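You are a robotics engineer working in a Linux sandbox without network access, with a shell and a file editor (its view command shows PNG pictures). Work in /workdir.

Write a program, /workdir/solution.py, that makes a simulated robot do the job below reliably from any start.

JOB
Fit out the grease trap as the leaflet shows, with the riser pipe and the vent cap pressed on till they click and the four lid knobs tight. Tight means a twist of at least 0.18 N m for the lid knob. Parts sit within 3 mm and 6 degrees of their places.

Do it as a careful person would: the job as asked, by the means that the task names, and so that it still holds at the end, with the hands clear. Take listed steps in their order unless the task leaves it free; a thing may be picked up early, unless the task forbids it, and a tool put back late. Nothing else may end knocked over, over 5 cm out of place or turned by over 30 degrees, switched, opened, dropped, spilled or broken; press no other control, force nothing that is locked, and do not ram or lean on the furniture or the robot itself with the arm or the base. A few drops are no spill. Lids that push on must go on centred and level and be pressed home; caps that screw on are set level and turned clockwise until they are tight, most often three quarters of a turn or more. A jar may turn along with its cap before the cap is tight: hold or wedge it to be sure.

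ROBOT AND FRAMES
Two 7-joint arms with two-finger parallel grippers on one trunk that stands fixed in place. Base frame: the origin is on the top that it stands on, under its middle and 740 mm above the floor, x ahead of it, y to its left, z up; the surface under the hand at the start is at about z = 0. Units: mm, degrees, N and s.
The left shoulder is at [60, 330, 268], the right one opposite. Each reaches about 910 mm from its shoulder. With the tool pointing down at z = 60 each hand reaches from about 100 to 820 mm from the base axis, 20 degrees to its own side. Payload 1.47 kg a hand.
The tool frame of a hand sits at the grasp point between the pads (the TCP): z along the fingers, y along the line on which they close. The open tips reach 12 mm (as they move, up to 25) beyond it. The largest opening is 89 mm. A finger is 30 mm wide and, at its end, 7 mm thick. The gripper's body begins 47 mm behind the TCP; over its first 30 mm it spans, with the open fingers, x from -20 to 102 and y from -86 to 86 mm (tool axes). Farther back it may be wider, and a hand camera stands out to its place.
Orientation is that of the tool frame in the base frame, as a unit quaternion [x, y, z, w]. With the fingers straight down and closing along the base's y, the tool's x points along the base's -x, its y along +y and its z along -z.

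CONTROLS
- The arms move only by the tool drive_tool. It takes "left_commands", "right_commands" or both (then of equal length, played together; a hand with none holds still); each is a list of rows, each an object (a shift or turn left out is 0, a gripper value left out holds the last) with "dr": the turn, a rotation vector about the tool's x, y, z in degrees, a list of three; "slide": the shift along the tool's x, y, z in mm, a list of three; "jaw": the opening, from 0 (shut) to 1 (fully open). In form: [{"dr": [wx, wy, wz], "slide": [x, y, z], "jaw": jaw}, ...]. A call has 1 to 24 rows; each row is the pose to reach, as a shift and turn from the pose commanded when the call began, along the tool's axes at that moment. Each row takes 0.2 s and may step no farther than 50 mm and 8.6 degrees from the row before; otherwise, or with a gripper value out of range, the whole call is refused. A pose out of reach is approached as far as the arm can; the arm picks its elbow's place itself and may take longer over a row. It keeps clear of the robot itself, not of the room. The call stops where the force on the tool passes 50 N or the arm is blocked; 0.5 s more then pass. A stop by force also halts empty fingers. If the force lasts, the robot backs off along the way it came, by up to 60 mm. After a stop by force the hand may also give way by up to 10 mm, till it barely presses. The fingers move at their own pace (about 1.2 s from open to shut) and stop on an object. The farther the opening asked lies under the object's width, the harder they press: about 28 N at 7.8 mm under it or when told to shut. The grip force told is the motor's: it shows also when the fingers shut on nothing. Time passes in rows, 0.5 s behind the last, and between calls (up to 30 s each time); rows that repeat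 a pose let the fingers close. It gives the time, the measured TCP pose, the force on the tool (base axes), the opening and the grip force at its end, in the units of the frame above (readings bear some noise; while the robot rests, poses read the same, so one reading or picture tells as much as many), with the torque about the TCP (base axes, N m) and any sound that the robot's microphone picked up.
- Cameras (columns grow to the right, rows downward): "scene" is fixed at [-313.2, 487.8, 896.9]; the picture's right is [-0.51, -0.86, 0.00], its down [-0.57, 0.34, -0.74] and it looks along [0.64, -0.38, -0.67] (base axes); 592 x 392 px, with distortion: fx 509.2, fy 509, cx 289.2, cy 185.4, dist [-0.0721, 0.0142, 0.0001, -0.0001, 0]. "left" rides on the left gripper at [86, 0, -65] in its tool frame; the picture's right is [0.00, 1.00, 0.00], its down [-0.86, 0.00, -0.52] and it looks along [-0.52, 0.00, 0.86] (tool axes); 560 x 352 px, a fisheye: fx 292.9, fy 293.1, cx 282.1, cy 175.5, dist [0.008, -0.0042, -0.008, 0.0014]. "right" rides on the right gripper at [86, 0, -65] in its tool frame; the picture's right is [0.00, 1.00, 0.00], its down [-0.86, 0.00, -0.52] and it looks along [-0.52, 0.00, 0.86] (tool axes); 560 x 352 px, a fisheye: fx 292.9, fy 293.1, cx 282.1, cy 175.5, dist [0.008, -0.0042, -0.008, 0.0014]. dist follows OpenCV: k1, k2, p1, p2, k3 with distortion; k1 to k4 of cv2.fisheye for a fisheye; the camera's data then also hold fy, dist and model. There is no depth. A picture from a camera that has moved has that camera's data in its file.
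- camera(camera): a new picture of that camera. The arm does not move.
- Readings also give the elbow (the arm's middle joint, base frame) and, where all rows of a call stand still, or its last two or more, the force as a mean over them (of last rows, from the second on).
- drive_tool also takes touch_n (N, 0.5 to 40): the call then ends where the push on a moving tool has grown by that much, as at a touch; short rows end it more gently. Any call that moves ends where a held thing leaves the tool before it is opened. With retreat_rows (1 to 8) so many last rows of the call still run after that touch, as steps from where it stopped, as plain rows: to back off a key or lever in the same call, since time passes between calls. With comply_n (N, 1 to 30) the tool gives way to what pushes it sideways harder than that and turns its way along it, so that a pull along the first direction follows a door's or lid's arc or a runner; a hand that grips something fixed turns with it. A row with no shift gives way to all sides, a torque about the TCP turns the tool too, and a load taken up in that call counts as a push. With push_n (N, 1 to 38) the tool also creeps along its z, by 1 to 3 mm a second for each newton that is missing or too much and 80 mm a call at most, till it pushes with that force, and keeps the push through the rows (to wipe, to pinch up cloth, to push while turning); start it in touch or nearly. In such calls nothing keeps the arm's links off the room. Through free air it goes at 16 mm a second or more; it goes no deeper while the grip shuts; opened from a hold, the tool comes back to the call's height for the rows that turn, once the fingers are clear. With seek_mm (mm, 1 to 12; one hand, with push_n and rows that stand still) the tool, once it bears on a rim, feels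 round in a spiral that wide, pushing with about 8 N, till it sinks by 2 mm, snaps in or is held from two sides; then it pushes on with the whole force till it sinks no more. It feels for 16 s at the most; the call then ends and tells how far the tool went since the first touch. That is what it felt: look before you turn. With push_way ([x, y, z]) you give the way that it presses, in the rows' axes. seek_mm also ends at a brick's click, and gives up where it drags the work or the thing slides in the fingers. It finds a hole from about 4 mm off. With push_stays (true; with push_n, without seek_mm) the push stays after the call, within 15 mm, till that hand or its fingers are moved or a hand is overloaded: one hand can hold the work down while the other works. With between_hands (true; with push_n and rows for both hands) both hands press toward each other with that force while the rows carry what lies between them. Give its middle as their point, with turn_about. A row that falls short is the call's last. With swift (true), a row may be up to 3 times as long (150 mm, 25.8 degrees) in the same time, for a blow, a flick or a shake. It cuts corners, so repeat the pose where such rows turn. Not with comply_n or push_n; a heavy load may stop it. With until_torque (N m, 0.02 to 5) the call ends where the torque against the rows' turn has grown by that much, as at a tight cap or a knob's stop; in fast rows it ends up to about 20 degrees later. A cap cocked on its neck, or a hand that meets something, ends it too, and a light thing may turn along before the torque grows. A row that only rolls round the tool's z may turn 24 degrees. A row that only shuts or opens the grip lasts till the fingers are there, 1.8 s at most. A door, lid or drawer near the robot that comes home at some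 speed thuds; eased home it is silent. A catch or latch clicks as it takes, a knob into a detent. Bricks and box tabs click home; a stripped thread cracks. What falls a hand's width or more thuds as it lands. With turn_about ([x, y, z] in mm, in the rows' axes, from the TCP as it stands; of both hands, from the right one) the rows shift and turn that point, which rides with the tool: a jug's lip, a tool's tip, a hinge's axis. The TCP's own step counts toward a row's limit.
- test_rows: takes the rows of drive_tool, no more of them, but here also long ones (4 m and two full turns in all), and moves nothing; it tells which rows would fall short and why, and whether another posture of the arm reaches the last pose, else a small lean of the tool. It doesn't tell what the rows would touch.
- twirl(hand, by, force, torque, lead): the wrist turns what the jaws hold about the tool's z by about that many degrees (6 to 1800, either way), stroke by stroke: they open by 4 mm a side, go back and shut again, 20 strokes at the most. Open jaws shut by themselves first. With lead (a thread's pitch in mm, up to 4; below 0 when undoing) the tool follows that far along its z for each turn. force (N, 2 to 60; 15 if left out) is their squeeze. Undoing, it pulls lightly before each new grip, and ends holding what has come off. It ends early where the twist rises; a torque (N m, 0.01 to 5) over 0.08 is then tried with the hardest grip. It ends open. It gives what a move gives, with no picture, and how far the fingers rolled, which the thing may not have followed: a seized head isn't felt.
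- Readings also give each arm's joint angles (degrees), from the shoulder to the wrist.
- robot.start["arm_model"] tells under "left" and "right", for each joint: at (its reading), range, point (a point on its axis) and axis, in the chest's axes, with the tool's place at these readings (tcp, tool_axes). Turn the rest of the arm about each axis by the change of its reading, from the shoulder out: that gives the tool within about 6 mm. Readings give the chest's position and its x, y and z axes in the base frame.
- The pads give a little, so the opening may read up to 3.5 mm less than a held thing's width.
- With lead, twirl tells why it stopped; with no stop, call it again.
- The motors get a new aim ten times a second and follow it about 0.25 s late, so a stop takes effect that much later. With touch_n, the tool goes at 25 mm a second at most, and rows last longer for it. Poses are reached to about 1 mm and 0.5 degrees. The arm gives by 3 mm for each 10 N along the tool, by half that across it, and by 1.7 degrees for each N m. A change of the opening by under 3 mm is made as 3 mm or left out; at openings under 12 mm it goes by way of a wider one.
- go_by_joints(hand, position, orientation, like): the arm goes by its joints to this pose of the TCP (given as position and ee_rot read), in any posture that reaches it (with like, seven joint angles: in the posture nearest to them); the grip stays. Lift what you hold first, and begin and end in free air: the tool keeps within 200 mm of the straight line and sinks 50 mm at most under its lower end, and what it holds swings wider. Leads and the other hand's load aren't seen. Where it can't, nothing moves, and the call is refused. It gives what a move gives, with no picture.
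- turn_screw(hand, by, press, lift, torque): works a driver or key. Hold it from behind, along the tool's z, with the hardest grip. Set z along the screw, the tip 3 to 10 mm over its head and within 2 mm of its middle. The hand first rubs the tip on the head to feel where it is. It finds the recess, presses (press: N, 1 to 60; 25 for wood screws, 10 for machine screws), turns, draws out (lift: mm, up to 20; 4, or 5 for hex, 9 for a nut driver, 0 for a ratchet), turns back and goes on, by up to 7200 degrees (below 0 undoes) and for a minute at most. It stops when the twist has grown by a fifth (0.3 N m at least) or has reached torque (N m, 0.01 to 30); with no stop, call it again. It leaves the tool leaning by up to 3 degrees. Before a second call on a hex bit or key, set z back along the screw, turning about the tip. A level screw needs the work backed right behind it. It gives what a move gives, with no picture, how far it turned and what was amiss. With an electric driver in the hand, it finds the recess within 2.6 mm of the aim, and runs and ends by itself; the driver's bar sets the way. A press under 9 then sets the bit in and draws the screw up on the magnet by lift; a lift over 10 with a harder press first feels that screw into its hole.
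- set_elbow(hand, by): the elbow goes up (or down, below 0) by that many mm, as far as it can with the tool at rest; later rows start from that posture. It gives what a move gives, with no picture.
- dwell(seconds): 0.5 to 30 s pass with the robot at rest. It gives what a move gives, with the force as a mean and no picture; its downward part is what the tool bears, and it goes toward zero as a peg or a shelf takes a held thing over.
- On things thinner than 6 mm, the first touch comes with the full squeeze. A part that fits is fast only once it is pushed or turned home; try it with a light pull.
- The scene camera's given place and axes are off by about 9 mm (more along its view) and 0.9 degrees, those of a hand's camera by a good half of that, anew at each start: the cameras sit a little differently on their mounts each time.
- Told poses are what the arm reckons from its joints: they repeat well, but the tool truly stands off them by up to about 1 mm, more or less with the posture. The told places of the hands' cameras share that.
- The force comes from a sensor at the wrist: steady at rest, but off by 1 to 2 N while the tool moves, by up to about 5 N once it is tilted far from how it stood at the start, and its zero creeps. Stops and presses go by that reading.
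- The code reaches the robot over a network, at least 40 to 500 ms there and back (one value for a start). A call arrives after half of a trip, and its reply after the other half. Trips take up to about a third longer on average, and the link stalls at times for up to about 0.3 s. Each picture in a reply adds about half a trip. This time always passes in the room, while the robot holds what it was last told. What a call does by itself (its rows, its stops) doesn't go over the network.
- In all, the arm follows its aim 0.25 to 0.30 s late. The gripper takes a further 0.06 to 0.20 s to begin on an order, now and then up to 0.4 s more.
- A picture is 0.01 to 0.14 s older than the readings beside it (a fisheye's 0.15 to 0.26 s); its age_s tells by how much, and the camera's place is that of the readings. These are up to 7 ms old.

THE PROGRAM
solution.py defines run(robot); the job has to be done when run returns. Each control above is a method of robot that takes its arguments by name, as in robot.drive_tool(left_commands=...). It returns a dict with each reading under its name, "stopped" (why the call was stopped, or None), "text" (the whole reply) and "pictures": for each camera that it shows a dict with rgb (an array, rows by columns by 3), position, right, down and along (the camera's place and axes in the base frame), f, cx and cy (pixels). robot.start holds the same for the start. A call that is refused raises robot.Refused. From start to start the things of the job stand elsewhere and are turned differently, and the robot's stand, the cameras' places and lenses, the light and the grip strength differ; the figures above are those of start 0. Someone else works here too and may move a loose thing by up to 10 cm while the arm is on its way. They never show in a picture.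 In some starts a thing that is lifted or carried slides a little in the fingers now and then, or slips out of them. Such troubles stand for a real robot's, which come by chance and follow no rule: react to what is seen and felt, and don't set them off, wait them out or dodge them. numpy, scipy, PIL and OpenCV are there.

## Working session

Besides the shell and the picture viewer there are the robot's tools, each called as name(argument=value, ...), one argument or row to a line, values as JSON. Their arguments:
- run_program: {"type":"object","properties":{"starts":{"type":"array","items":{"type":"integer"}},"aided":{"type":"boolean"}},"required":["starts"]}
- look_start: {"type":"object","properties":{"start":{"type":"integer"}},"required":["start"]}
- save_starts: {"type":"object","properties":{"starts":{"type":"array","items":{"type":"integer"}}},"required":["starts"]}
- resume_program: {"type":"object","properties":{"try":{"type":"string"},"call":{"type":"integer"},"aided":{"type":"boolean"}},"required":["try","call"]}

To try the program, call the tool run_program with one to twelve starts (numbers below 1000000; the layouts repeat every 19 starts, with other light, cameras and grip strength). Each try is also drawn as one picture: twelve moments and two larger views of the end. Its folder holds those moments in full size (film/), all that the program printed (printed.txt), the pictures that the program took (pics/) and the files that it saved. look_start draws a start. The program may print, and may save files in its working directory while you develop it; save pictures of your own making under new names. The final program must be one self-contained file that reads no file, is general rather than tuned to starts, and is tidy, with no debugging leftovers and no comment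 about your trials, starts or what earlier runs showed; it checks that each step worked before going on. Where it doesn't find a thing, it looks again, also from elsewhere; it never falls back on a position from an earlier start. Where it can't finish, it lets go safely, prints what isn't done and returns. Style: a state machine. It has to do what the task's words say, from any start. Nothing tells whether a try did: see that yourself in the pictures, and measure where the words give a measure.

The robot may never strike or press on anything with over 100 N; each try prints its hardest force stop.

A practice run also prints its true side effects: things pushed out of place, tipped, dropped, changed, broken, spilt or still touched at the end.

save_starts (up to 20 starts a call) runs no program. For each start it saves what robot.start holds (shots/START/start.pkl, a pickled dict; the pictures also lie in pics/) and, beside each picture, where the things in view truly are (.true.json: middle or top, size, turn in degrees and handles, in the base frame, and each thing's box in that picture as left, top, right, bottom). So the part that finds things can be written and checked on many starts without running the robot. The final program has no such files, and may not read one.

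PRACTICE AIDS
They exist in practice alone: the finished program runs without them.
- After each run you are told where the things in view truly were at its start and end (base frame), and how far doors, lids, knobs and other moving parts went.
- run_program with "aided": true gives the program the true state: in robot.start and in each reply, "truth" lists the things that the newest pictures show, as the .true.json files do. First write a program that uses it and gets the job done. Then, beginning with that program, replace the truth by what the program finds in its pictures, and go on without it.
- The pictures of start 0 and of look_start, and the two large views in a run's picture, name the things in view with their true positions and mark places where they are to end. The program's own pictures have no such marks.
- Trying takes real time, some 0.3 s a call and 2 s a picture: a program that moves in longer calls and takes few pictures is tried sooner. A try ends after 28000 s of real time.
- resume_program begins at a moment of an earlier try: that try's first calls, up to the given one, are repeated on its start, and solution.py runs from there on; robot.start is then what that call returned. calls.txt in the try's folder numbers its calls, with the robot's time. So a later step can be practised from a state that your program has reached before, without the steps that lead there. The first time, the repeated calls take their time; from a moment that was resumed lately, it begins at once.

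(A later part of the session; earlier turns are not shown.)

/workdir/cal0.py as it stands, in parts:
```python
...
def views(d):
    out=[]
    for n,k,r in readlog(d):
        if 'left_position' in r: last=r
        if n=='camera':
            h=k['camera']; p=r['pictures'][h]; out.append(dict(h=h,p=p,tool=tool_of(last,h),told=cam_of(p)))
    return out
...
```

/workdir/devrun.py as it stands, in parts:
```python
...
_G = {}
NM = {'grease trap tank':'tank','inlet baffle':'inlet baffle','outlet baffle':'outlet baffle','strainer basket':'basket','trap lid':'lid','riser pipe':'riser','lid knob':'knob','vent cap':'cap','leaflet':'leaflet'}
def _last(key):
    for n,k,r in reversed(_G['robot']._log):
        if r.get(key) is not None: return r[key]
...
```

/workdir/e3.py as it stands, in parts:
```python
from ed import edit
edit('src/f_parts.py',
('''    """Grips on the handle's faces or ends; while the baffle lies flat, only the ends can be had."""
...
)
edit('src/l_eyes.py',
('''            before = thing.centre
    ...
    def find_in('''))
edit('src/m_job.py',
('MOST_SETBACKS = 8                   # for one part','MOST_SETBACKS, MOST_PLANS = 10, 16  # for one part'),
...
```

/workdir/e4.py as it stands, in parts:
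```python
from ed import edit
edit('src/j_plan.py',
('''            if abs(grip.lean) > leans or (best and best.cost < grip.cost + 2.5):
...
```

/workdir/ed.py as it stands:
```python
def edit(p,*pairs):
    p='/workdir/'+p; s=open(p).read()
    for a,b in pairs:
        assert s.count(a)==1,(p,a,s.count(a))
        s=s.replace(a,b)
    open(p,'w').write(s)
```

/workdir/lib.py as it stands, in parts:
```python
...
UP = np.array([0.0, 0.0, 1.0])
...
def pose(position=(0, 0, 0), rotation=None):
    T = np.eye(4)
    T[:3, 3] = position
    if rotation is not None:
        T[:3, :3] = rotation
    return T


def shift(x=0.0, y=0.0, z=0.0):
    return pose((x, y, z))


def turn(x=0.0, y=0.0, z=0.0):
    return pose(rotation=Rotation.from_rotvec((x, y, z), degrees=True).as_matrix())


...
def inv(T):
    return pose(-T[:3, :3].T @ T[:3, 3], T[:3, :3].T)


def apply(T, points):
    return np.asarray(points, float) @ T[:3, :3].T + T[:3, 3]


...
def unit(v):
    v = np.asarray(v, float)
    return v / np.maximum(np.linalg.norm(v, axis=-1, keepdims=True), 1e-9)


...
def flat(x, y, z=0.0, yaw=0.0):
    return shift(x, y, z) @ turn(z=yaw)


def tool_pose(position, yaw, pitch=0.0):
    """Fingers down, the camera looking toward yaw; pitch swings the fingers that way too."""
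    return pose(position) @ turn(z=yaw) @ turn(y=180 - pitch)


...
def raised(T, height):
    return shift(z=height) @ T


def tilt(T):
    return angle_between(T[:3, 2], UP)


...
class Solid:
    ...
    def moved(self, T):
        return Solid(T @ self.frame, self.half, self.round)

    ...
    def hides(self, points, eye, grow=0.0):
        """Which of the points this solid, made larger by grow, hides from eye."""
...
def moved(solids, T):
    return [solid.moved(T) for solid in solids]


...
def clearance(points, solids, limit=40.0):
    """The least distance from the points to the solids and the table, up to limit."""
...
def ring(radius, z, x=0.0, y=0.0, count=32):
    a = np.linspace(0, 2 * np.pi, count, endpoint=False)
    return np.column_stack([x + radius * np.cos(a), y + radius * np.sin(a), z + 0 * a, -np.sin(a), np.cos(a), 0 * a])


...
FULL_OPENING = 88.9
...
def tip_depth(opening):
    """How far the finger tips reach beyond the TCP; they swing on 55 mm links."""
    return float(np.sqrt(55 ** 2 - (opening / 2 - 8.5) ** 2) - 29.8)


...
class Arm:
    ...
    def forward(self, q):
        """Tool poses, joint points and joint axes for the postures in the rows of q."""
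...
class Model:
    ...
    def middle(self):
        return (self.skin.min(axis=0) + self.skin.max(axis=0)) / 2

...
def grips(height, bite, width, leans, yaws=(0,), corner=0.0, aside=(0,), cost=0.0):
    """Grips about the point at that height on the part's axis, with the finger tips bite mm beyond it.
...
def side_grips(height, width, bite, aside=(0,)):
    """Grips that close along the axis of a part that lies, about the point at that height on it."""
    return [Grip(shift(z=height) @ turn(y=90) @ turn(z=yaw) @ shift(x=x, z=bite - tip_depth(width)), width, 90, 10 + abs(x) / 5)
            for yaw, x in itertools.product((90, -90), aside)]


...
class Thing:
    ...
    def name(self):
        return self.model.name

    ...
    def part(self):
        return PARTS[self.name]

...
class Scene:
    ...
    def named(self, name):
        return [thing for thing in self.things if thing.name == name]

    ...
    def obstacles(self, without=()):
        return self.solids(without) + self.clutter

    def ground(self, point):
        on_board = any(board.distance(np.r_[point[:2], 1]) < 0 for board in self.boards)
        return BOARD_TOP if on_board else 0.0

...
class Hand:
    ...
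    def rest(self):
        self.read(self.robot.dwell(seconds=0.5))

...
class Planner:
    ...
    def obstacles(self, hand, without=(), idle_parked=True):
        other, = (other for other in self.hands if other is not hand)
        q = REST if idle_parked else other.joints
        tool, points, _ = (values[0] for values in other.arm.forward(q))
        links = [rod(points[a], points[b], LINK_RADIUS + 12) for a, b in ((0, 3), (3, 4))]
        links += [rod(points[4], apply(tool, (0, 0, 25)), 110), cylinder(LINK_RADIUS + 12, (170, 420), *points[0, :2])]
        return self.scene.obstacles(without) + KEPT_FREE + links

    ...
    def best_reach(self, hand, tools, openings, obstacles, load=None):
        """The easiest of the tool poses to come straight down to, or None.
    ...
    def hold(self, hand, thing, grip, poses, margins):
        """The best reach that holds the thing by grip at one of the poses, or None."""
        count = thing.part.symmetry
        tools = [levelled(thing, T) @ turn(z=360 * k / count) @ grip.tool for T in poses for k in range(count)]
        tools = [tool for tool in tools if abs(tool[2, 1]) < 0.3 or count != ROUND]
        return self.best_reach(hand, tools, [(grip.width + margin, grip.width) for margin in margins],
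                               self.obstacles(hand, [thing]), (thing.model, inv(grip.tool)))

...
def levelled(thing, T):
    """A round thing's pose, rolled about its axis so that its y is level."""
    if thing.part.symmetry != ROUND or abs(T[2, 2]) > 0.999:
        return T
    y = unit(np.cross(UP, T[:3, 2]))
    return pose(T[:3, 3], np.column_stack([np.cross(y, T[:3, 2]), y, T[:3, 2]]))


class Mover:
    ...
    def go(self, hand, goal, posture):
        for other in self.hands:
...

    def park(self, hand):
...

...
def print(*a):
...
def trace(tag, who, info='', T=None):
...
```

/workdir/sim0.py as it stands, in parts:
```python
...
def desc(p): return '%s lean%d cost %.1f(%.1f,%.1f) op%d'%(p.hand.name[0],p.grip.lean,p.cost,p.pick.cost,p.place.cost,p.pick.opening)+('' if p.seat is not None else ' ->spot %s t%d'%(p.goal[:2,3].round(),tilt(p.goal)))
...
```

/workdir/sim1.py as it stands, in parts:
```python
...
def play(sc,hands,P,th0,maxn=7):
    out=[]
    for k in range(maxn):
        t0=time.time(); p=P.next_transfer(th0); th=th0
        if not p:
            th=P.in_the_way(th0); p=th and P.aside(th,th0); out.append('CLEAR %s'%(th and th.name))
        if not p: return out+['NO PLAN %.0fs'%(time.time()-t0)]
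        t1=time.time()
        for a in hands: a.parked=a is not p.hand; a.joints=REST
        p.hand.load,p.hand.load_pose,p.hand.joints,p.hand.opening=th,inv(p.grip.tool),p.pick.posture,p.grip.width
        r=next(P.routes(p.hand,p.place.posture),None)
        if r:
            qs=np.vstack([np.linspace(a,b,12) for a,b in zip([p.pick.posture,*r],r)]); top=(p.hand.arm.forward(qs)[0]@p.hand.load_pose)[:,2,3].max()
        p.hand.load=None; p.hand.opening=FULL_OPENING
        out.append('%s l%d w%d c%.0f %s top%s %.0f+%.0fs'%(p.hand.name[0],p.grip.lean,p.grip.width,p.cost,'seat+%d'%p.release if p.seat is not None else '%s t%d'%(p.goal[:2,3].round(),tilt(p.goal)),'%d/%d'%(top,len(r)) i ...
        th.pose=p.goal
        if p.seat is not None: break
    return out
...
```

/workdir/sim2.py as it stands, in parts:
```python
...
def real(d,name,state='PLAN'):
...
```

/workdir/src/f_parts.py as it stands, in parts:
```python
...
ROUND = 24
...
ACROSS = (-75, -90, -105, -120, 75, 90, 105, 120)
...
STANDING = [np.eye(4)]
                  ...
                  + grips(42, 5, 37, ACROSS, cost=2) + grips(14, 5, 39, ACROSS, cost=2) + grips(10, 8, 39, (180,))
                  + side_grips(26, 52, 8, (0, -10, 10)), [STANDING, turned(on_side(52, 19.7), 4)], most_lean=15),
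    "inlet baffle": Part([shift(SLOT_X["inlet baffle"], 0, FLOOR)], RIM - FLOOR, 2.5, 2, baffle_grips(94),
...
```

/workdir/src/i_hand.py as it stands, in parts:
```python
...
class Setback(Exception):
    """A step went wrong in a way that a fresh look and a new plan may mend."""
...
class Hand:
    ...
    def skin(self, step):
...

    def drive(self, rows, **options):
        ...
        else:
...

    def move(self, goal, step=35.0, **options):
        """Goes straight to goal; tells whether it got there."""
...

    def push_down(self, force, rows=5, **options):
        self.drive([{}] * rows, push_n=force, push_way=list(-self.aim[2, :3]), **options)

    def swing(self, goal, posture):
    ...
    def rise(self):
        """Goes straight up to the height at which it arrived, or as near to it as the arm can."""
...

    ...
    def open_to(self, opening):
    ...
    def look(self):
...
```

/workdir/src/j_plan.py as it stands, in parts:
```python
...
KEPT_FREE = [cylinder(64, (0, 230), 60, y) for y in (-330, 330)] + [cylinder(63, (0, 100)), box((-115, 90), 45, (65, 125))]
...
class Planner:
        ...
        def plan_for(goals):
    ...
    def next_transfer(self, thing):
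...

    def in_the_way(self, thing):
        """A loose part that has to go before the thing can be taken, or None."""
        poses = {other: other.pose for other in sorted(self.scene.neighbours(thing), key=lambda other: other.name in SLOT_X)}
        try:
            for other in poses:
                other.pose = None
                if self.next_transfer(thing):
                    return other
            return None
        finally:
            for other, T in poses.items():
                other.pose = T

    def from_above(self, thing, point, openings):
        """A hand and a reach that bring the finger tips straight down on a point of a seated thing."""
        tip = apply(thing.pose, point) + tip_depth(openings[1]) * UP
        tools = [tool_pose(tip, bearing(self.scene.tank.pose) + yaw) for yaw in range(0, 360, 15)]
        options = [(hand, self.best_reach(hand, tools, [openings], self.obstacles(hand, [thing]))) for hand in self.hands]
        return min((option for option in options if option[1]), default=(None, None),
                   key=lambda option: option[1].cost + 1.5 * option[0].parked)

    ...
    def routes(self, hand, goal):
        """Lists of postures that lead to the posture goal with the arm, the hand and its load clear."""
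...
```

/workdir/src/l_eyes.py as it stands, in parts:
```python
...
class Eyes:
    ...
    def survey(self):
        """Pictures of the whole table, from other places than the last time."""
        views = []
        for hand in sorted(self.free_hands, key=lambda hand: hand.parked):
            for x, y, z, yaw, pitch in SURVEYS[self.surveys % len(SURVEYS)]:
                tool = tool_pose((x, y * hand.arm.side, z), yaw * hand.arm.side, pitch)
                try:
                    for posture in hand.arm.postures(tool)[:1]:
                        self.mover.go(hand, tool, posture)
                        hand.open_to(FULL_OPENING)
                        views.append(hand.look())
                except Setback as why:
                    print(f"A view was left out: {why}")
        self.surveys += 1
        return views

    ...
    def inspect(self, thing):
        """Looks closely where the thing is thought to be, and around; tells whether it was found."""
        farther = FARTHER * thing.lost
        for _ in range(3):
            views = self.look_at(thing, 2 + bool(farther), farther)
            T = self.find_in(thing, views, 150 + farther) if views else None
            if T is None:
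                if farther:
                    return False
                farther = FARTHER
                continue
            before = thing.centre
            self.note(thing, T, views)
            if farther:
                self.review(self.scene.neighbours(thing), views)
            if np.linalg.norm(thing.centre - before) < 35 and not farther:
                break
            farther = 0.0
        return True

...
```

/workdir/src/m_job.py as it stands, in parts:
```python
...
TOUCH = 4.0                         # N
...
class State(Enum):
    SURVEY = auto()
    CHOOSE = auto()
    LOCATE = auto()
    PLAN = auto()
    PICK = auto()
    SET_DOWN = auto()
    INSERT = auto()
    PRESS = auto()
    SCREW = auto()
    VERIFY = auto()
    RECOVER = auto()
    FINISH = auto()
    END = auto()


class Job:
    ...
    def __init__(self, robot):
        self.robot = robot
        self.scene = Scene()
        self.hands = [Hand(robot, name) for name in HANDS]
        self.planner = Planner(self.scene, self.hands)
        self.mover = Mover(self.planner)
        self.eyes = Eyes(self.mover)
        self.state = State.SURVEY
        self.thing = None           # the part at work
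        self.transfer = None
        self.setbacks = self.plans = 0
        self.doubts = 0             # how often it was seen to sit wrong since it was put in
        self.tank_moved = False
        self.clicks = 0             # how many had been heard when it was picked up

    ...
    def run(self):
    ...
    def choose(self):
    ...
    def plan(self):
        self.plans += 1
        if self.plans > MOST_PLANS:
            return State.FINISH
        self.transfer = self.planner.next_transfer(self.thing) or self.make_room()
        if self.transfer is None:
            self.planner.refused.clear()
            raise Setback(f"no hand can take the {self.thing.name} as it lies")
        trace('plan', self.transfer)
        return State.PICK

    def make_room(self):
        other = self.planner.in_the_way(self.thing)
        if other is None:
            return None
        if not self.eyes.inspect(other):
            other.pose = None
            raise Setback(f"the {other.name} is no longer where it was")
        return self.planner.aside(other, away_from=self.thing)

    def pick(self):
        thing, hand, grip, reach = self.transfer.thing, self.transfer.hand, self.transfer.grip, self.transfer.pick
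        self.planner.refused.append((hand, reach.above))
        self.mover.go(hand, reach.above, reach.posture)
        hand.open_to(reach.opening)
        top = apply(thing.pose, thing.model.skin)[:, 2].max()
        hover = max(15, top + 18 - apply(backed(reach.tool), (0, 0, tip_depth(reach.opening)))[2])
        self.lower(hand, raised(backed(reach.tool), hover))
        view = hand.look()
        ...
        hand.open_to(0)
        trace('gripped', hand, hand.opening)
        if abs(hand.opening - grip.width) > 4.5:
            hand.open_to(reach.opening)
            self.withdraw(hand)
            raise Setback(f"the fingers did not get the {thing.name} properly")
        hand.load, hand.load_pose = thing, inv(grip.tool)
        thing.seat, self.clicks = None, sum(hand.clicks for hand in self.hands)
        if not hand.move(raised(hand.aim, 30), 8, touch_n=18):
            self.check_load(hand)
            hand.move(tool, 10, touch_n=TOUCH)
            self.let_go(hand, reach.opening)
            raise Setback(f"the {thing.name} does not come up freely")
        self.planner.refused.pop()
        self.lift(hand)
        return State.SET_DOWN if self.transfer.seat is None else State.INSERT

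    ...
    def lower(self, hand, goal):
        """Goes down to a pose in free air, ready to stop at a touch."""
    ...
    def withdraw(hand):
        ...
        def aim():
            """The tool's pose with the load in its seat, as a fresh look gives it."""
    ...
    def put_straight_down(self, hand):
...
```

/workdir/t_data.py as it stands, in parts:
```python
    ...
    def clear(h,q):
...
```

View /workdir/v.png

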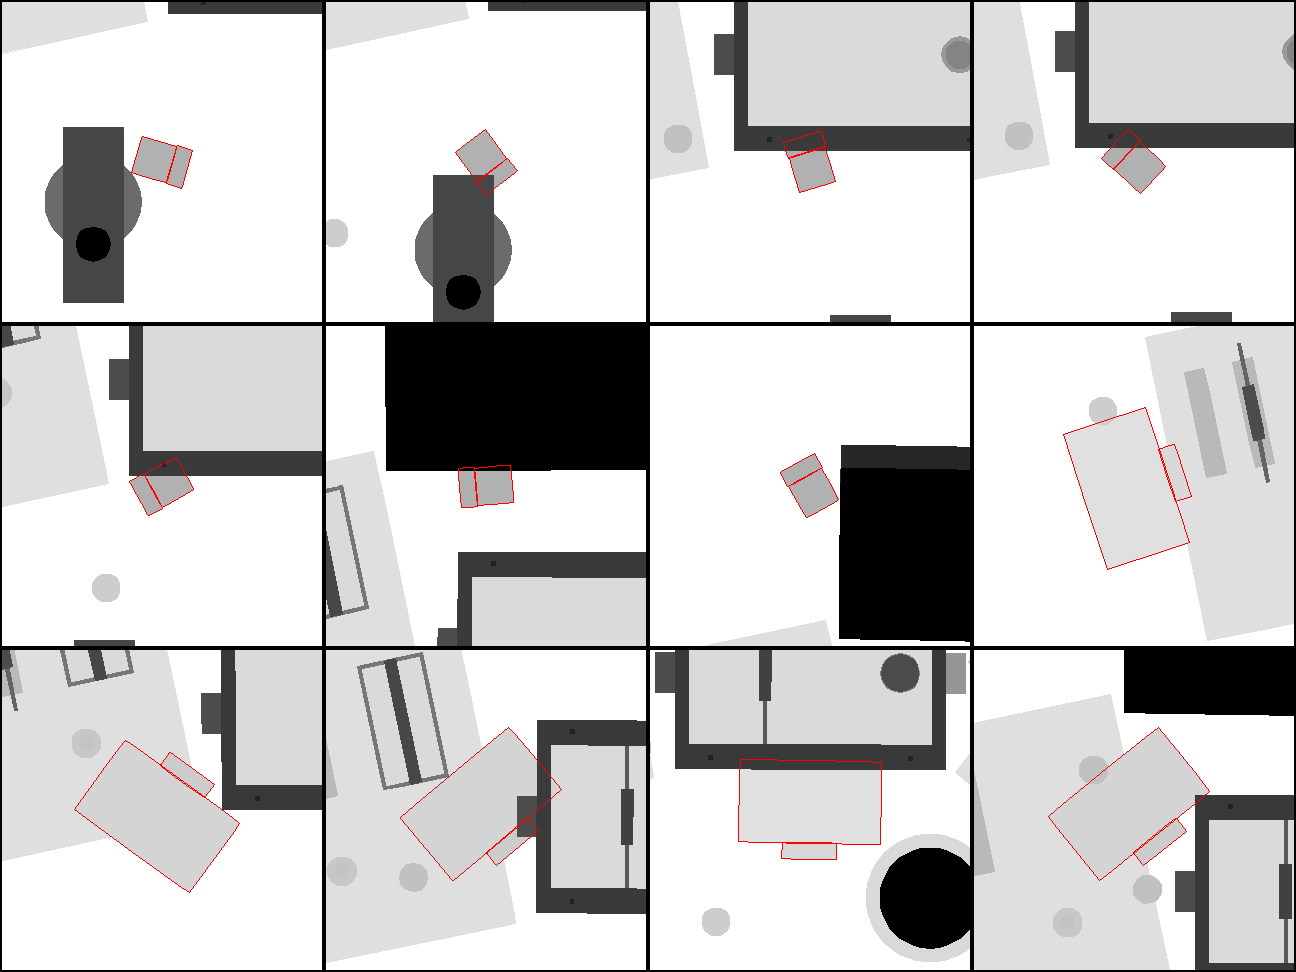

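```bash
cd /workdir && cat > t35.py <<'E'
from sim2 import *
import lib
CASES=((59,'riser',40,-69,74),(65,'riser',88,-23,37),(71,'riser',228,50,197),(71,'riser',225,67,227),(75,'riser',229,-58,299),(80,'riser',448,-103,275),(79,'riser',667,75,209),(73,'inlet baffle',284,266,-72),(68,'inlet baffle',238,-16,-36),(58,'outlet baffle',342,426,-140),(80,'outlet baffle',148,-210,179),(79,'outlet baffle',417,36,-141))
if __name__=='__main__':
 for s,n,x,y,yaw in CASES[int(sys.argv[1])::2]:
    sc,hands,P=real('023_start%d'%s,n); th=sc.named(n)[0]
    th.pose=flat(x,y,sc.ground(np.array([x,y])),yaw)@th.part.rests[-1][0]
    res={}
    def tools_ok(tools,op):
        return [h.name[0] for h in hands if P.best_reach(h,tools,[op],P.obstacles(h,[th]))]
    if n=='riser':
        L=levelled(th,th.pose)
        for back in (0,50):
          lib.backed=lambda t: t@shift(z=-back)
          for nm,G in (('side',[(g,g.width) for hh in (-3,10,26,42,55) for g in grips(hh,5,38,(45,60,75,90,105,120,135,-45,-60,-75,-90,-105,-120,-135))]),('end',[(g,52) for g in side_grips(26,52,2,(0,-14,14))])):
            for lim in (0.3,0.75):
                tools=[t for g,w in G for k in range(24) for t in [L@turn(z=15*k)@g.tool] if abs(t[2,1])<lim and t[2,2]<-0.2]
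                res[nm,back,lim]=''.join(tools_ok(tools,(G[0][1]+9,G[0][1])))
    else:
        for nm,G in (('std',th.part.grips),('edge',side_grips(2*th.model.middle[2]-8,16,-1.2,(-33,33)))):
            res[nm]=[g.lean for g in G if any(P.hold(h,th,g,[th.pose],(9,)) for h in hands)]
    lib.backed=lambda t:t
    pts=apply(th.pose,th.model.skin); pts=pts[pts[:,2]>pts[:,2].max()-(2 if n=='riser' else 9)][::4]
    for lean in (0,30,-30):
        res['press',lean]=''.join(tools_ok([tool_pose(p+2*UP,yw,lean)@shift(x=-13*np.sign(lean),z=-24) for p in pts[:12] for yw in range(0,360,30)],(0,0)))
    print(s,n,x,y,{k:v for k,v in res.items() if v})
E
(OMP_NUM_THREADS=1 timeout 575 python3 t35.py 0 > s1.txt 2>&1 & OMP_NUM_THREADS=1 timeout 575 python3 t35.py 1 > s2.txt 2>&1; wait); cat s1.txt s2.txt
```

```text
59 riser 40 -69 {('side', 0, 0.3): 'l', ('side', 0, 0.75): 'l', ('side', 50, 0.3): 'l', ('side', 50, 0.75): 'l', ('press', 0): 'l', ('press', 30): 'l', ('press', -30): 'l'}
71 riser 228 50 {('side', 0, 0.3): 'lr', ('side', 0, 0.75): 'lr', ('side', 50, 0.3): 'lr', ('side', 50, 0.75): 'lr'}
75 riser 229 -58 {('side', 0, 0.3): 'lr', ('side', 0, 0.75): 'lr', ('side', 50, 0.3): 'lr', ('side', 50, 0.75): 'lr', ('press', 30): 'lr', ('press', -30): 'lr'}
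79 riser 667 75 {('side', 0, 0.3): 'l', ('side', 0, 0.75): 'l', ('end', 0, 0.3): 'l', ('end', 0, 0.75): 'l', ('side', 50, 0.3): 'l', ('side', 50, 0.75): 'l', ('end', 50, 0.3): 'l', ('end', 50, 0.75): 'l', ('press', 30): 'l', ('press', -30): 'l'}
68 inlet baffle 238 -16 {('press', 0): 'lr', ('press', 30): 'lr', ('press', -30): 'lr'}
80 outlet baffle 148 -210 {('press', 0): 'l', ('press', 30): 'lr', ('press', -30): 'lr'}
65 riser 88 -23 {}
71 riser 225 67 {}
80 riser 448 -103 {('press', 0): 'lr', ('press', 30): 'lr', ('press', -30): 'lr'}
73 inlet baffle 284 266 {('press', 0): 'lr', ('press', 30): 'lr', ('press', -30): 'lr'}
58 outlet baffle 342 426 {('press', 0): 'l', ('press', 30): 'l', ('press', -30): 'l'}
79 outlet baffle 417 36 {('press', 0): 'lr', ('press', 30): 'lr', ('press', -30): 'lr'}
```

```bash
cd /workdir && cat > e5.py <<'E'
from ed import edit
edit('src/f_parts.py',
('''                  + side_grips(26, 52, 8, (0, -10, 10)), [STANDING''','''                  + grips(54, 5, 37, ACROSS + (-60, 60), cost=5) + grips(-2, 5, 39, ACROSS + (-135, 135), cost=5)
                  + side_grips(26, 52, 8, (0, -10, 10)), [STANDING'''))
edit('src/j_plan.py',
('''    def from_above(''','''    def way_out(self, hand):
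        """The least shift that brings the load out from under whatever overhangs it."""
        load, solids = apply(hand.aim @ hand.load_pose, hand.load.model.skin), self.scene.solids([hand.load])
        points = apply(hand.aim, hand.skin(12)) + 10 * UP
        for way in np.vstack([np.zeros(3)] + [ring(radius, 0, count=16)[:, :3] for radius in (20, 40, 70)]):
            if not any(solid.hides(load + way + 30 * UP, load[0] + 1e5 * UP, 3 if way.any() else -1.5).any() for solid in solids):
                if not way.any() or clearance(np.array([points + way / 2, points + way]), solids) > 0:
                    return way
        return np.zeros(3)

    def nudge(self, thing):
        """A hand, a reach that sets its shut fingers on the thing, and a way to drag it into the open; or None."""
        solids, middle = self.scene.solids([thing]) + KEPT_FREE, thing.model.middle
        body, handle = apply(thing.pose, thing.model.skin), apply(thing.pose, thing.model.paint)
        ways = [way for way in ring(45, 0, count=16)[:, :3]
                if clearance(np.array([body + way / 2, body + way]), solids + self.scene.boards) > -1]
        ways.sort(key=lambda way: -clearance(np.array([handle + way + z * UP for z in (5, 60, 100)]), solids, 150))
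        points = apply(thing.pose, [middle + (0, y, z * middle[2]) for z in (0, -0.6, 0.6)
                                    for y in ((0,) if thing.part.symmetry == ROUND else (0, -40, 40))])
        points[:, 2] = body[:, 2].max() + 1
        tools = [tool_pose(point, yaw, lean) @ shift(x=-13 * np.sign(lean), z=-tip_depth(0))
                 for point, yaw, lean in itertools.product(points, range(0, 360, 30), (0, -30, 30))]
        for way, hand in itertools.product(ways[:4], self.hands):
            obstacles = self.obstacles(hand, [thing])
            reach = self.best_reach(hand, tools, [(0, 0)], obstacles + moved(obstacles, pose(-way)))
            if reach:
                return hand, reach, way
        return None

    def from_above('''))
edit('src/m_job.py',
('    PICK = auto()\n','    DRAG = auto()\n    PICK = auto()\n'),
('''        if self.transfer is None:
            self.planner.refused.clear()
            raise Setback(f"no hand can take the {self.thing.name} as it lies")
        trace('plan', self.transfer)
        return State.PICK
''','''        if self.transfer is None:
            return State.DRAG
        trace('plan', self.transfer)
        return State.PICK
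'''),
('''    def pick(self):''','''    def drag(self):
        """Draws a fallen part out of a corner in which no grip can be had."""
        thing = self.thing
        nudge = tilt(thing.pose) > 10 and self.planner.nudge(thing)
        if not nudge:
            self.planner.refused.clear()
            raise Setback(f"no hand can take the {thing.name} as it lies")
        hand, reach, way = nudge
        trace('drag', hand, (reach.tool[:3, 3], round(180 - tilt(reach.tool)), way))
        self.mover.go(hand, reach.above, reach.posture)
        hand.open_to(0)
        self.lower(hand, raised(reach.tool, 15))
        hand.move(raised(reach.tool, -40), 5, touch_n=TOUCH)
        if hand.stopped:
            hand.push_down(8, 3)
            hand.push_down(8, 15, way)
        trace('dragged', hand, (hand.tool[:3, 3], hand.force, hand.stopped))
        thing.pose, thing.lost = pose(way) @ thing.pose, True
        self.withdraw(hand)
        return State.LOCATE

    def pick(self):'''),
('''        if not hand.move(raised(hand.aim, 30), 8, touch_n=18):
''','''        way = self.planner.way_out(hand)
        steps = [10 * UP, way, 20 * UP] if way.any() else [30 * UP]
        if not all(hand.move(pose(step) @ hand.aim, 8, touch_n=18) for step in steps):
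'''))
edit('src/i_hand.py',
('''    def push_down(self, force, rows=5, **options):
        self.drive([{}] * rows, push_n=force, push_way=list(-self.aim[2, :3]), **options)
''','''    def push_down(self, force, rows=5, way=(0, 0, 0), **options):
        """Presses downward for so many rows, and meanwhile goes along way."""
        slides = np.linspace(np.zeros(3), np.dot(way, self.aim[:3, :3]), rows + 1)[1:]
        self.drive([{"slide": list(slide)} for slide in slides], push_n=force, push_way=list(-self.aim[2, :3]), **options)
'''))
edit('src/l_eyes.py',('''        """Looks closely where the thing is thought to be, and around; tells whether it was found."""
''','''        """Looks closely where the thing is thought to be, and around; tells whether it was found."""
        for hand in self.free_hands:
            hand.rise()
            hand.open_to(max(hand.opening, 60 * thing.lost))
''')) if 0 else None
edit('src/l_eyes.py',('''                    self.mover.go(hand, tool, posture)
                    views.append(hand.look())
                break''','''                    self.mover.go(hand, tool, posture)
                    if farther:
                        hand.open_to(FULL_OPENING)
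                    views.append(hand.look())
                break'''))
E
python3 e5.py; sh mklib.sh; cat > t36.py <<'E'
from t35 import *
for s,n,x,y,yaw in CASES[int(sys.argv[1])::2]:
    sc,hands,P=real('023_start%d'%s,n); th=sc.named(n)[0]
    th.pose=flat(x,y,sc.ground(np.array([x,y])),yaw)@th.part.rests[-1][0]; out=[]
    for k in range(3):
        p=P.next_transfer(th)
        if p:
            h=p.hand; h.load,h.load_pose,h.aim,h.opening=th,inv(p.grip.tool),p.pick.tool,p.grip.width
            out.append(desc(p)+' way %s'%P.way_out(h).round()); break
        t0=time.time(); g=P.nudge(th)
        if not g: out.append('NO'); break
        out.append('drag %s t%d %s %.0fs'%(g[0].name,180-tilt(g[1].tool),g[2].round(),time.time()-t0)); th.pose=pose(g[2])@th.pose
    print(s,n,x,y,' | '.join(out))
E
(OMP_NUM_THREADS=1 timeout 575 python3 t36.py 0 > s1.txt 2>&1 & OMP_NUM_THREADS=1 timeout 575 python3 t36.py 1 > s2.txt 2>&1; wait); cat s1.txt s2.txt
```

```text
59 riser 40 -69 l lean105 cost 25.1(7.6,1.5) op58 ->spot [556. 226.] t89 way [0. 0. 0.]
71 riser 228 50 l lean75 cost 24.7(10.0,4.6) op46 ->spot [136. -94.] t89 way [-28.  28.   0.]
75 riser 229 -58 r lean105 cost 28.2(9.6,2.6) op48 ->spot [ 556. -722.] t89 way [-28.  28.   0.]
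79 riser 667 75 l lean-105 cost 22.7(5.4,1.3) op58 ->spot [604. 286.] t89 way [0. 0. 0.]
68 inlet baffle 238 -16 drag left t0 [-32.  32.   0.] 2s | r lean90 cost 14.3(2.1,1.7) op35 ->spot [ 592. -759.] t87 way [0. 0. 0.]
80 outlet baffle 148 -210 drag left t0 [ 0. 45.  0.] 2s | l lean-52 cost 21.8(8.9,3.2) op73 way [-14.  14.   0.]
65 riser 88 -23 NO
71 riser 225 67 drag left t30 [-45.   0.   0.] 0s | r lean90 cost 18.0(3.1,4.4) op71 ->spot [ 162. -120.] t89 way [0. 0. 0.]
80 riser 448 -103 drag left t30 [-17.  42.   0.] 2s | r lean-105 cost 20.4(5.3,2.1) op58 ->spot [568. 178.] t89 way [0. 0. 0.]
73 inlet baffle 284 266 drag left t30 [-32.  32.   0.] 2s | r lean60 cost 22.2(5.3,2.5) op73 way [0. 0. 0.]
58 outlet baffle 342 426 NO
79 outlet baffle 417 36 NO
```

```bash
cd /workdir && cat > e6.py <<'E'
from ed import edit
edit('src/j_plan.py',
('''    def in_the_way(self, thing):
        """A loose part that has to go before the thing can be taken, or None."""''','''    def in_the_way(self, thing, plan_for):
        """A loose part that has to go before plan_for finds a plan for the thing, or None."""'''),
('if self.next_transfer(thing):','if plan_for(thing):'),
('''        solids, middle = self.scene.solids([thing]) + KEPT_FREE, thing.model.middle
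''','''        small = self.scene.named("knob") + self.scene.named("cap")
        solids, middle = self.scene.solids([thing, *small]), thing.model.middle
'''),
('''        ways.sort(key=lambda way: -clearance(np.array([handle + way + z * UP for z in (5, 60, 100)]), solids, 150))
''','''        room = [clearance(np.array([handle + way + z * UP for z in (5, 60, 100)]), solids + KEPT_FREE, 150) for way in ways]
'''),
('itertools.product(ways[:4], self.hands):\n','itertools.product([ways[k] for k in np.argsort(room)[:-5:-1]], self.hands):\n'),
)
edit('src/m_job.py',
('''        self.transfer = self.planner.next_transfer(self.thing) or self.make_room()
        if self.transfer is None:
            return State.DRAG
        trace('plan', self.transfer)
        return State.PICK
''','''        thing, planner = self.thing, self.planner
        self.transfer = planner.next_transfer(thing) or self.make_room(planner.next_transfer)
        if self.transfer is None and tilt(thing.pose) > 10:
            self.nudge = planner.nudge(thing)
            if self.nudge:
                return State.DRAG
            self.transfer = self.make_room(planner.nudge)
        if self.transfer is None:
            planner.refused.clear()
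            raise Setback(f"no hand can take the {thing.name} as it lies")
        trace('plan', self.transfer)
        return State.PICK
'''),
('''    def make_room(self):
        other = self.planner.in_the_way(self.thing)''','''    def make_room(self, plan_for):
        """A transfer that takes a loose part out of the way of the one at work, or None."""
        other = self.planner.in_the_way(self.thing, plan_for)'''),
('''        thing = self.thing
        nudge = tilt(thing.pose) > 10 and self.planner.nudge(thing)
        if not nudge:
            self.planner.refused.clear()
            raise Setback(f"no hand can take the {thing.name} as it lies")
        hand, reach, way = nudge
''','''        thing, (hand, reach, way) = self.thing, self.nudge
'''),
('        self.transfer = None\n','        self.transfer = self.nudge = None\n'))
edit('sim1.py',('P.in_the_way(th0)','P.in_the_way(th0,P.next_transfer)'))
E
python3 e6.py; cat > h3.py <<'E'
# practice only: drops parts on purpose. cfg drops={name:(low,high) share of the way}
def setup(job,rb):
    rng=np.random.default_rng(int(abs(rb.start['left_position'][0]*10+rb.start['pictures']['left']['f']*1000))+_G.get('seed',0))
    todo=dict(_G['drops']); go=job.mover.go; fin=job.finish; choose=job.choose
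    def truth(name): return [(t['centre'],t['yaw'],t['tilt']) for t in _last('truth') or [] if NM.get(t['name'])==name]
    def go2(hand,goal,posture):
        if not(hand.load and hand.load.name in todo): return go(hand,goal,posture)
        share=rng.uniform(*todo.pop(hand.load.name))
        for o in job.hands:
            if o is not hand: job.mover.park(o)
        route=[hand.joints]+next(job.planner.routes(hand,posture)); path=np.vstack([np.linspace(a,b,20) for a,b in zip(route,route[1:])])
        T=hand.arm.forward(path)[0]; s=np.r_[0,np.cumsum(np.linalg.norm(np.diff(T[:,:3,3],axis=0),axis=1))]; k=int(np.searchsorted(s,min(share,1)*s[-1]-1e-6))
        if share>=1: go(hand,goal,posture)
        elif s[k]>15: go(hand,T[k],path[k])
        v=(T[min(k+1,len(T)-1)]-T[k])[:3,3]; v=unit(v*(1,1,0))*20@hand.aim[:3,:3]*(share<1); j=(hand.opening+12)/FULL_OPENING
        hand.drive([{'slide':list(v*(i+1)),'jaw':j} for i in range(3)]); hand.open_to(0); hand.rest()
        print('DROPPED',hand.load.name,'share %.2f'%share,hand.tool[:3,3].round()); raise Setback('dropped on purpose')
    def fin2():
        if job.thing and not job.thing.done and job.thing.name!=_G['until']:
            print('GAVE UP',job.thing.name,truth(job.thing.name)); job.thing.done=True
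            for h in job.hands: job.put_straight_down(h)
            return State.CHOOSE
        return fin()
    def choose2():
        if job.thing and job.thing.done: print('DONE',job.thing.name,truth(job.thing.name),'setbacks',job.setbacks,'plans',job.plans)
        s=choose(); return State.FINISH if job.thing.name==_G['until'] else s
    job.mover.go=go2; job.finish=fin2; job.choose=choose2
setup(job,rb); job.run()
E
echo "dict(hook='h3.py',until='lid',drops={'inlet baffle':(0,0.6),'outlet baffle':(0,0.6),'basket':(0,0.6)})" > cfg.txt; ./build.sh devlog.py devrun.py; cat tr.sh
```

```text
# tr.sh dir from to [extra filter]
awk -v a=$2 -v b=$3 '{n=$1; gsub(/\[/,"",n); if (n+0>0) c=n+0; if (c>=a && c<=b) print}' /workdir/runs/$1/trace.txt | sed 's/array//g; s/ true t/ T/; s/  */ /g' | cut -c1-${W:-190} | grep -v "${4:-zzzz}"
```

run_program(
  starts=[69,80,58],
  aided=true,
)

```text
start 69: the program ran to its end; ended at 1463 s after 739 calls; force stops 1, the hardest at 50 N; side effects: trap baffle red was dropped, not set down; trap baffle blue was dropped, not set down; trap basket was dropped, not set down; picture: runs/028_start69/film.png
truly, at the start (base frame, mm): grease trap tank middle [310.0, -92.0, 67.0], turned 179.0 degrees; inlet baffle middle [397.0, 345.0, 59.0], turned -78.0 degrees; outlet baffle middle [407.0, 296.0, 57.0], turned -78.0 degrees; strainer basket middle [431.0, 209.0, 59.0], turned -78.0 degrees; trap lid middle [332.0, -424.0, 38.0], turned -174.0 degrees; riser pipe middle [271.0, 298.0, 27.0], turned -49.0 degrees; lid knob middle [206.0, 309.0, 18.0], turned -70.0 degrees; lid knob middle [433.0, 76.0, 10.0], turned 161.0 degrees; lid knob middle [348.0, 72.0, 10.0], turned 2.0 degrees; lid knob middle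 [373.0, 445.0, 10.0], turned -100.0 degrees; vent cap middle [297.0, 247.0, 18.0], turned -78.0 degrees; trap parts board middle [356.0, 250.0, 17.0], turned -78.0 degrees; leaflet middle [603.0, -60.0, 133.0], turned -90.0 degrees; trap lid board middle [363.0, -419.0, 9.0], turned -90.0 degrees
truly, at the end (base frame, mm): grease trap tank middle [310.0, -92.0, 67.0], turned 179.0 degrees; inlet baffle middle [355.0, -93.0, 62.0], turned -1.0 degrees; outlet baffle middle [260.0, -92.0, 60.0], turned -1.0 degrees; strainer basket middle [268.0, 153.0, 41.0], turned -130.0 degrees; trap lid middle [332.0, -424.0, 38.0], turned -174.0 degrees; riser pipe middle [220.0, -90.0, 80.0], turned -34.0 degrees; lid knob middle [212.0, 326.0, 18.0], turned -72.0 degrees; lid knob middle [127.0, 117.0, 13.0], turned 13.0 degrees; lid knob middle [346.0, 73.0, 10.0], turned 11.0 degrees; lid knob middle [373.0, 445.0, 10.0], turned -100.0 degrees; vent cap middle [265.0, 291.0, 18.0], turned -130.0 degrees
truly, parts that move: tile snapper lever turns from 0 (shut) to 55 (open) degrees: -0 at the start, -0 to -0 on the way, -0 at the end; green trial tile slides from 0 (shut) to 4 (open) mm: 0 at the start, 0 to 0 on the way, 0 at the end
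DONE riser [([220.0, -90.0, 80.0], -34.0, 0)] setbacks 0 plans 2
DROPPED inlet baffle share 0.18 [443. 209. 293.]
Setback in INSERT: dropped on purpose
Setback in RECOVER: the inlet baffle slipped out of the fingers
DONE inlet baffle [([355.0, -93.0, 62.0], -1.0, 0)] setbacks 2 plans 3
DROPPED outlet baffle share 0.28 [401. 113. 297.]
Setback in INSERT: dropped on purpose
Setback in RECOVER: the outlet baffle slipped out of the fingers
Setback in PLAN: the knob is no longer where it was
Setback in INSERT: the outlet baffle did not go in
Setback in INSERT: the outlet baffle did not go in
Setback in INSERT: the outlet baffle did not go in
Setback in INSERT: the outlet baffle did not go in
Setback in INSERT: the outlet baffle did not go in
Setback in INSERT: the outlet baffle did not go in
DONE outlet baffle [([260.0, -92.0, 60.0], -1.0, 0)] setbacks 9 plans 7
DROPPED basket share 0.44 [436.  15. 299.]
Setback in INSERT: dropped on purpose
Setback in RECOVER: the basket slipped out of the fingers
Setback in PICK: the hand met something above the basket
Setback in PICK: the hand met something above the basket
Setback in PICK: the hand met something above the basket
Setback in PICK: the hand met something above the basket
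Setback in PICK: the hand met something above the basket
Setback in PICK: the hand met something above the basket
Setback in PICK: the fingers did not get the basket properly
Setback in PICK: the hand met something above the basket
Setback in PICK: the hand met something above the basket
GAVE UP basket [([268.0, 153.0, 41.0], -130.0, 90)]
DONE basket [([268.0, 153.0, 41.0], -130.0, 90)] setbacks 11 plans 12
Not done: lid, knob, knob, knob, knob, cap

start 80: the program ran to its end; ended at 762 s after 363 calls; force stops 0; side effects: trap baffle blue was dropped, not set down; trap baffle red was dropped, not set down; trap basket was dropped, not set down; picture: runs/028_start80/film.png
truly, at the start (base frame, mm): grease trap tank middle [285.0, -210.0, 67.0], turned -90.0 degrees; inlet baffle middle [347.0, 195.0, 59.0], turned -78.0 degrees; outlet baffle middle [357.0, 146.0, 57.0], turned -78.0 degrees; strainer basket middle [380.0, 59.0, 59.0], turned -78.0 degrees; trap lid middle [275.0, -533.0, 38.0], turned -132.0 degrees; riser pipe middle [418.0, -74.0, 19.0], turned -4.0 degrees; lid knob middle [210.0, -37.0, 18.0], turned -16.0 degrees; lid knob middle [75.0, 228.0, 10.0], turned 94.0 degrees; lid knob middle [233.0, 279.0, 10.0], turned -134.0 degrees; lid knob middle [36.0, -116.0, 10.0], turned -44.0 degrees; vent cap middle [242.0, 93.0, 18.0], turned -84.0 degrees; leaflet middle [560.0, -213.0, 133.0], turned -90.0 degrees; trap lid board middle [304.0, -512.0, 9.0], turned -82.0 degrees; trap parts board middle [305.0, 100.0, 17.0], turned -78.0 degrees
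truly, at the end (base frame, mm): grease trap tank middle [285.0, -210.0, 67.0], turned -90.0 degrees; inlet baffle middle [286.0, -165.0, 62.0], turned 90.0 degrees; outlet baffle middle [285.0, -261.0, 60.0], turned 90.0 degrees; strainer basket middle [285.0, -125.0, 62.0], turned 90.0 degrees; trap lid middle [275.0, -533.0, 38.0], turned -132.0 degrees; riser pipe middle [285.0, -300.0, 80.0], turned 62.0 degrees; lid knob middle [210.0, -37.0, 18.0], turned -16.0 degrees; lid knob middle [75.0, 228.0, 10.0], turned 94.0 degrees; lid knob middle [233.0, 279.0, 10.0], turned -134.0 degrees; lid knob middle [36.0, -116.0, 10.0], turned -44.0 degrees; vent cap middle [242.0, 93.0, 18.0], turned -84.0 degrees; orange work t-shirt middle [262.0, -818.0, 44.0], its own corners (two of the hem, then the upper outer ends) [[270.0, -912.0, 3.0], [244.0, -808.0, 2.0], [391.0, -899.0, 12.0], [202.0, -887.0, 1.0]], the middle of its top edge [294.0, -708.0, 5.0], 12% lying open
truly, parts that move: tile snapper lever turns from 0 (shut) to 55 (open) degrees: -0 at the start, -0 to -0 on the way, -0 at the end; snapper wheel stem slides from 0 (shut) to 4 (open) mm: -0 at the start, -0 to -0 on the way, -0 at the end
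DONE riser [([285.0, -300.0, 80.0], 62.0, 0)] setbacks 0 plans 3
DROPPED inlet baffle share 0.23 [369.  51. 302.]
Setback in INSERT: dropped on purpose
Setback in RECOVER: the inlet baffle slipped out of the fingers
DONE inlet baffle [([286.0, -165.0, 62.0], 90.0, 0)] setbacks 2 plans 2
DROPPED outlet baffle share 0.08 [384.  50. 307.]
Setback in INSERT: dropped on purpose
Setback in RECOVER: the outlet baffle slipped out of the fingers
DONE outlet baffle [([285.0, -261.0, 60.0], 90.0, 0)] setbacks 2 plans 2
DROPPED basket share 0.43 [322. -82. 290.]
Setback in INSERT: dropped on purpose
Setback in RECOVER: the basket slipped out of the fingers
DONE basket [([285.0, -125.0, 62.0], 90.0, 0)] setbacks 2 plans 2
Not done: lid, knob, knob, knob, knob, cap

start 58: the program ran to its end; ended at 827 s after 365 calls; force stops 0; side effects: trap basket was dropped, not set down; trap baffle red was dropped, not set down; trap baffle blue was dropped, not set down; picture: runs/028_start58/film.png
truly, at the start (base frame, mm): grease trap tank middle [335.0, 240.0, 67.0], turned -90.0 degrees; inlet baffle middle [396.0, 645.0, 59.0], turned -78.0 degrees; outlet baffle middle [407.0, 596.0, 57.0], turned -78.0 degrees; strainer basket middle [430.0, 509.0, 59.0], turned -78.0 degrees; trap lid middle [286.0, -107.0, 38.0], turned -24.0 degrees; riser pipe middle [256.0, 762.0, 19.0], turned 91.0 degrees; lid knob middle [35.0, 551.0, 10.0], turned 61.0 degrees; lid knob middle [153.0, 724.0, 10.0], turned 64.0 degrees; lid knob middle [274.0, 499.0, 18.0], turned -71.0 degrees; lid knob middle [287.0, 701.0, 10.0], turned -167.0 degrees; vent cap middle [280.0, 571.0, 18.0], turned -93.0 degrees; trap lid board middle [344.0, -72.0, 9.0], turned -85.0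 degrees; leaflet middle [613.0, 207.0, 133.0], turned -91.0 degrees; trap parts board middle [355.0, 550.0, 17.0], turned -78.0 degrees
truly, at the end (base frame, mm): grease trap tank middle [335.0, 240.0, 67.0], turned -90.0 degrees; inlet baffle middle [336.0, 284.0, 62.0], turned -90.0 degrees; outlet baffle middle [335.0, 190.0, 60.0], turned -90.0 degrees; strainer basket middle [336.0, 327.0, 62.0], turned -90.0 degrees; trap lid middle [286.0, -107.0, 38.0], turned -24.0 degrees; riser pipe middle [335.0, 150.0, 80.0], turned 121.0 degrees; lid knob middle [35.0, 551.0, 10.0], turned 61.0 degrees; lid knob middle [153.0, 724.0, 10.0], turned 64.0 degrees; lid knob middle [256.0, 477.0, 18.0], turned -34.0 degrees; lid knob middle [287.0, 701.0, 10.0], turned -167.0 degrees; vent cap middle [336.0, 732.0, 10.0], turned -20.0 degrees
truly, parts that move: cream trial tile slides from 0 (shut) to 4 (open) mm: 0 at the start, 0 to 0 on the way, 0 at the end; green trial tile slides from 0 (shut) to 4 (open) mm: 0 at the start, 0 to 0 on the way, 0 at the end; brown flat box right side turns from 90 (shut) to 0 (open) degrees: 0 at the start, 0 to 0 on the way, 0 at the end
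Setback in PICK: the riser is no longer where it was
DONE riser [([335.0, 150.0, 80.0], 121.0, 0)] setbacks 1 plans 3
DROPPED inlet baffle share 0.22 [422. 495. 294.]
Setback in INSERT: dropped on purpose
Setback in RECOVER: the inlet baffle slipped out of the fingers
DONE inlet baffle [([336.0, 284.0, 62.0], -90.0, 0)] setbacks 2 plans 3
DROPPED outlet baffle share 0.41 [428. 342. 299.]
Setback in INSERT: dropped on purpose
Setback in RECOVER: the outlet baffle slipped out of the fingers
DROPPED basket share 0.51 [568. 653. 318.]
Setback in SET_DOWN: dropped on purpose
Setback in RECOVER: the basket slipped out of the fingers
DONE outlet baffle [([335.0, 190.0, 60.0], -90.0, 0)] setbacks 4 plans 3
DONE basket [([336.0, 327.0, 62.0], -90.0, 0)] setbacks 0 plans 1
Not done: lid, knob, knob, knob, knob, cap
```

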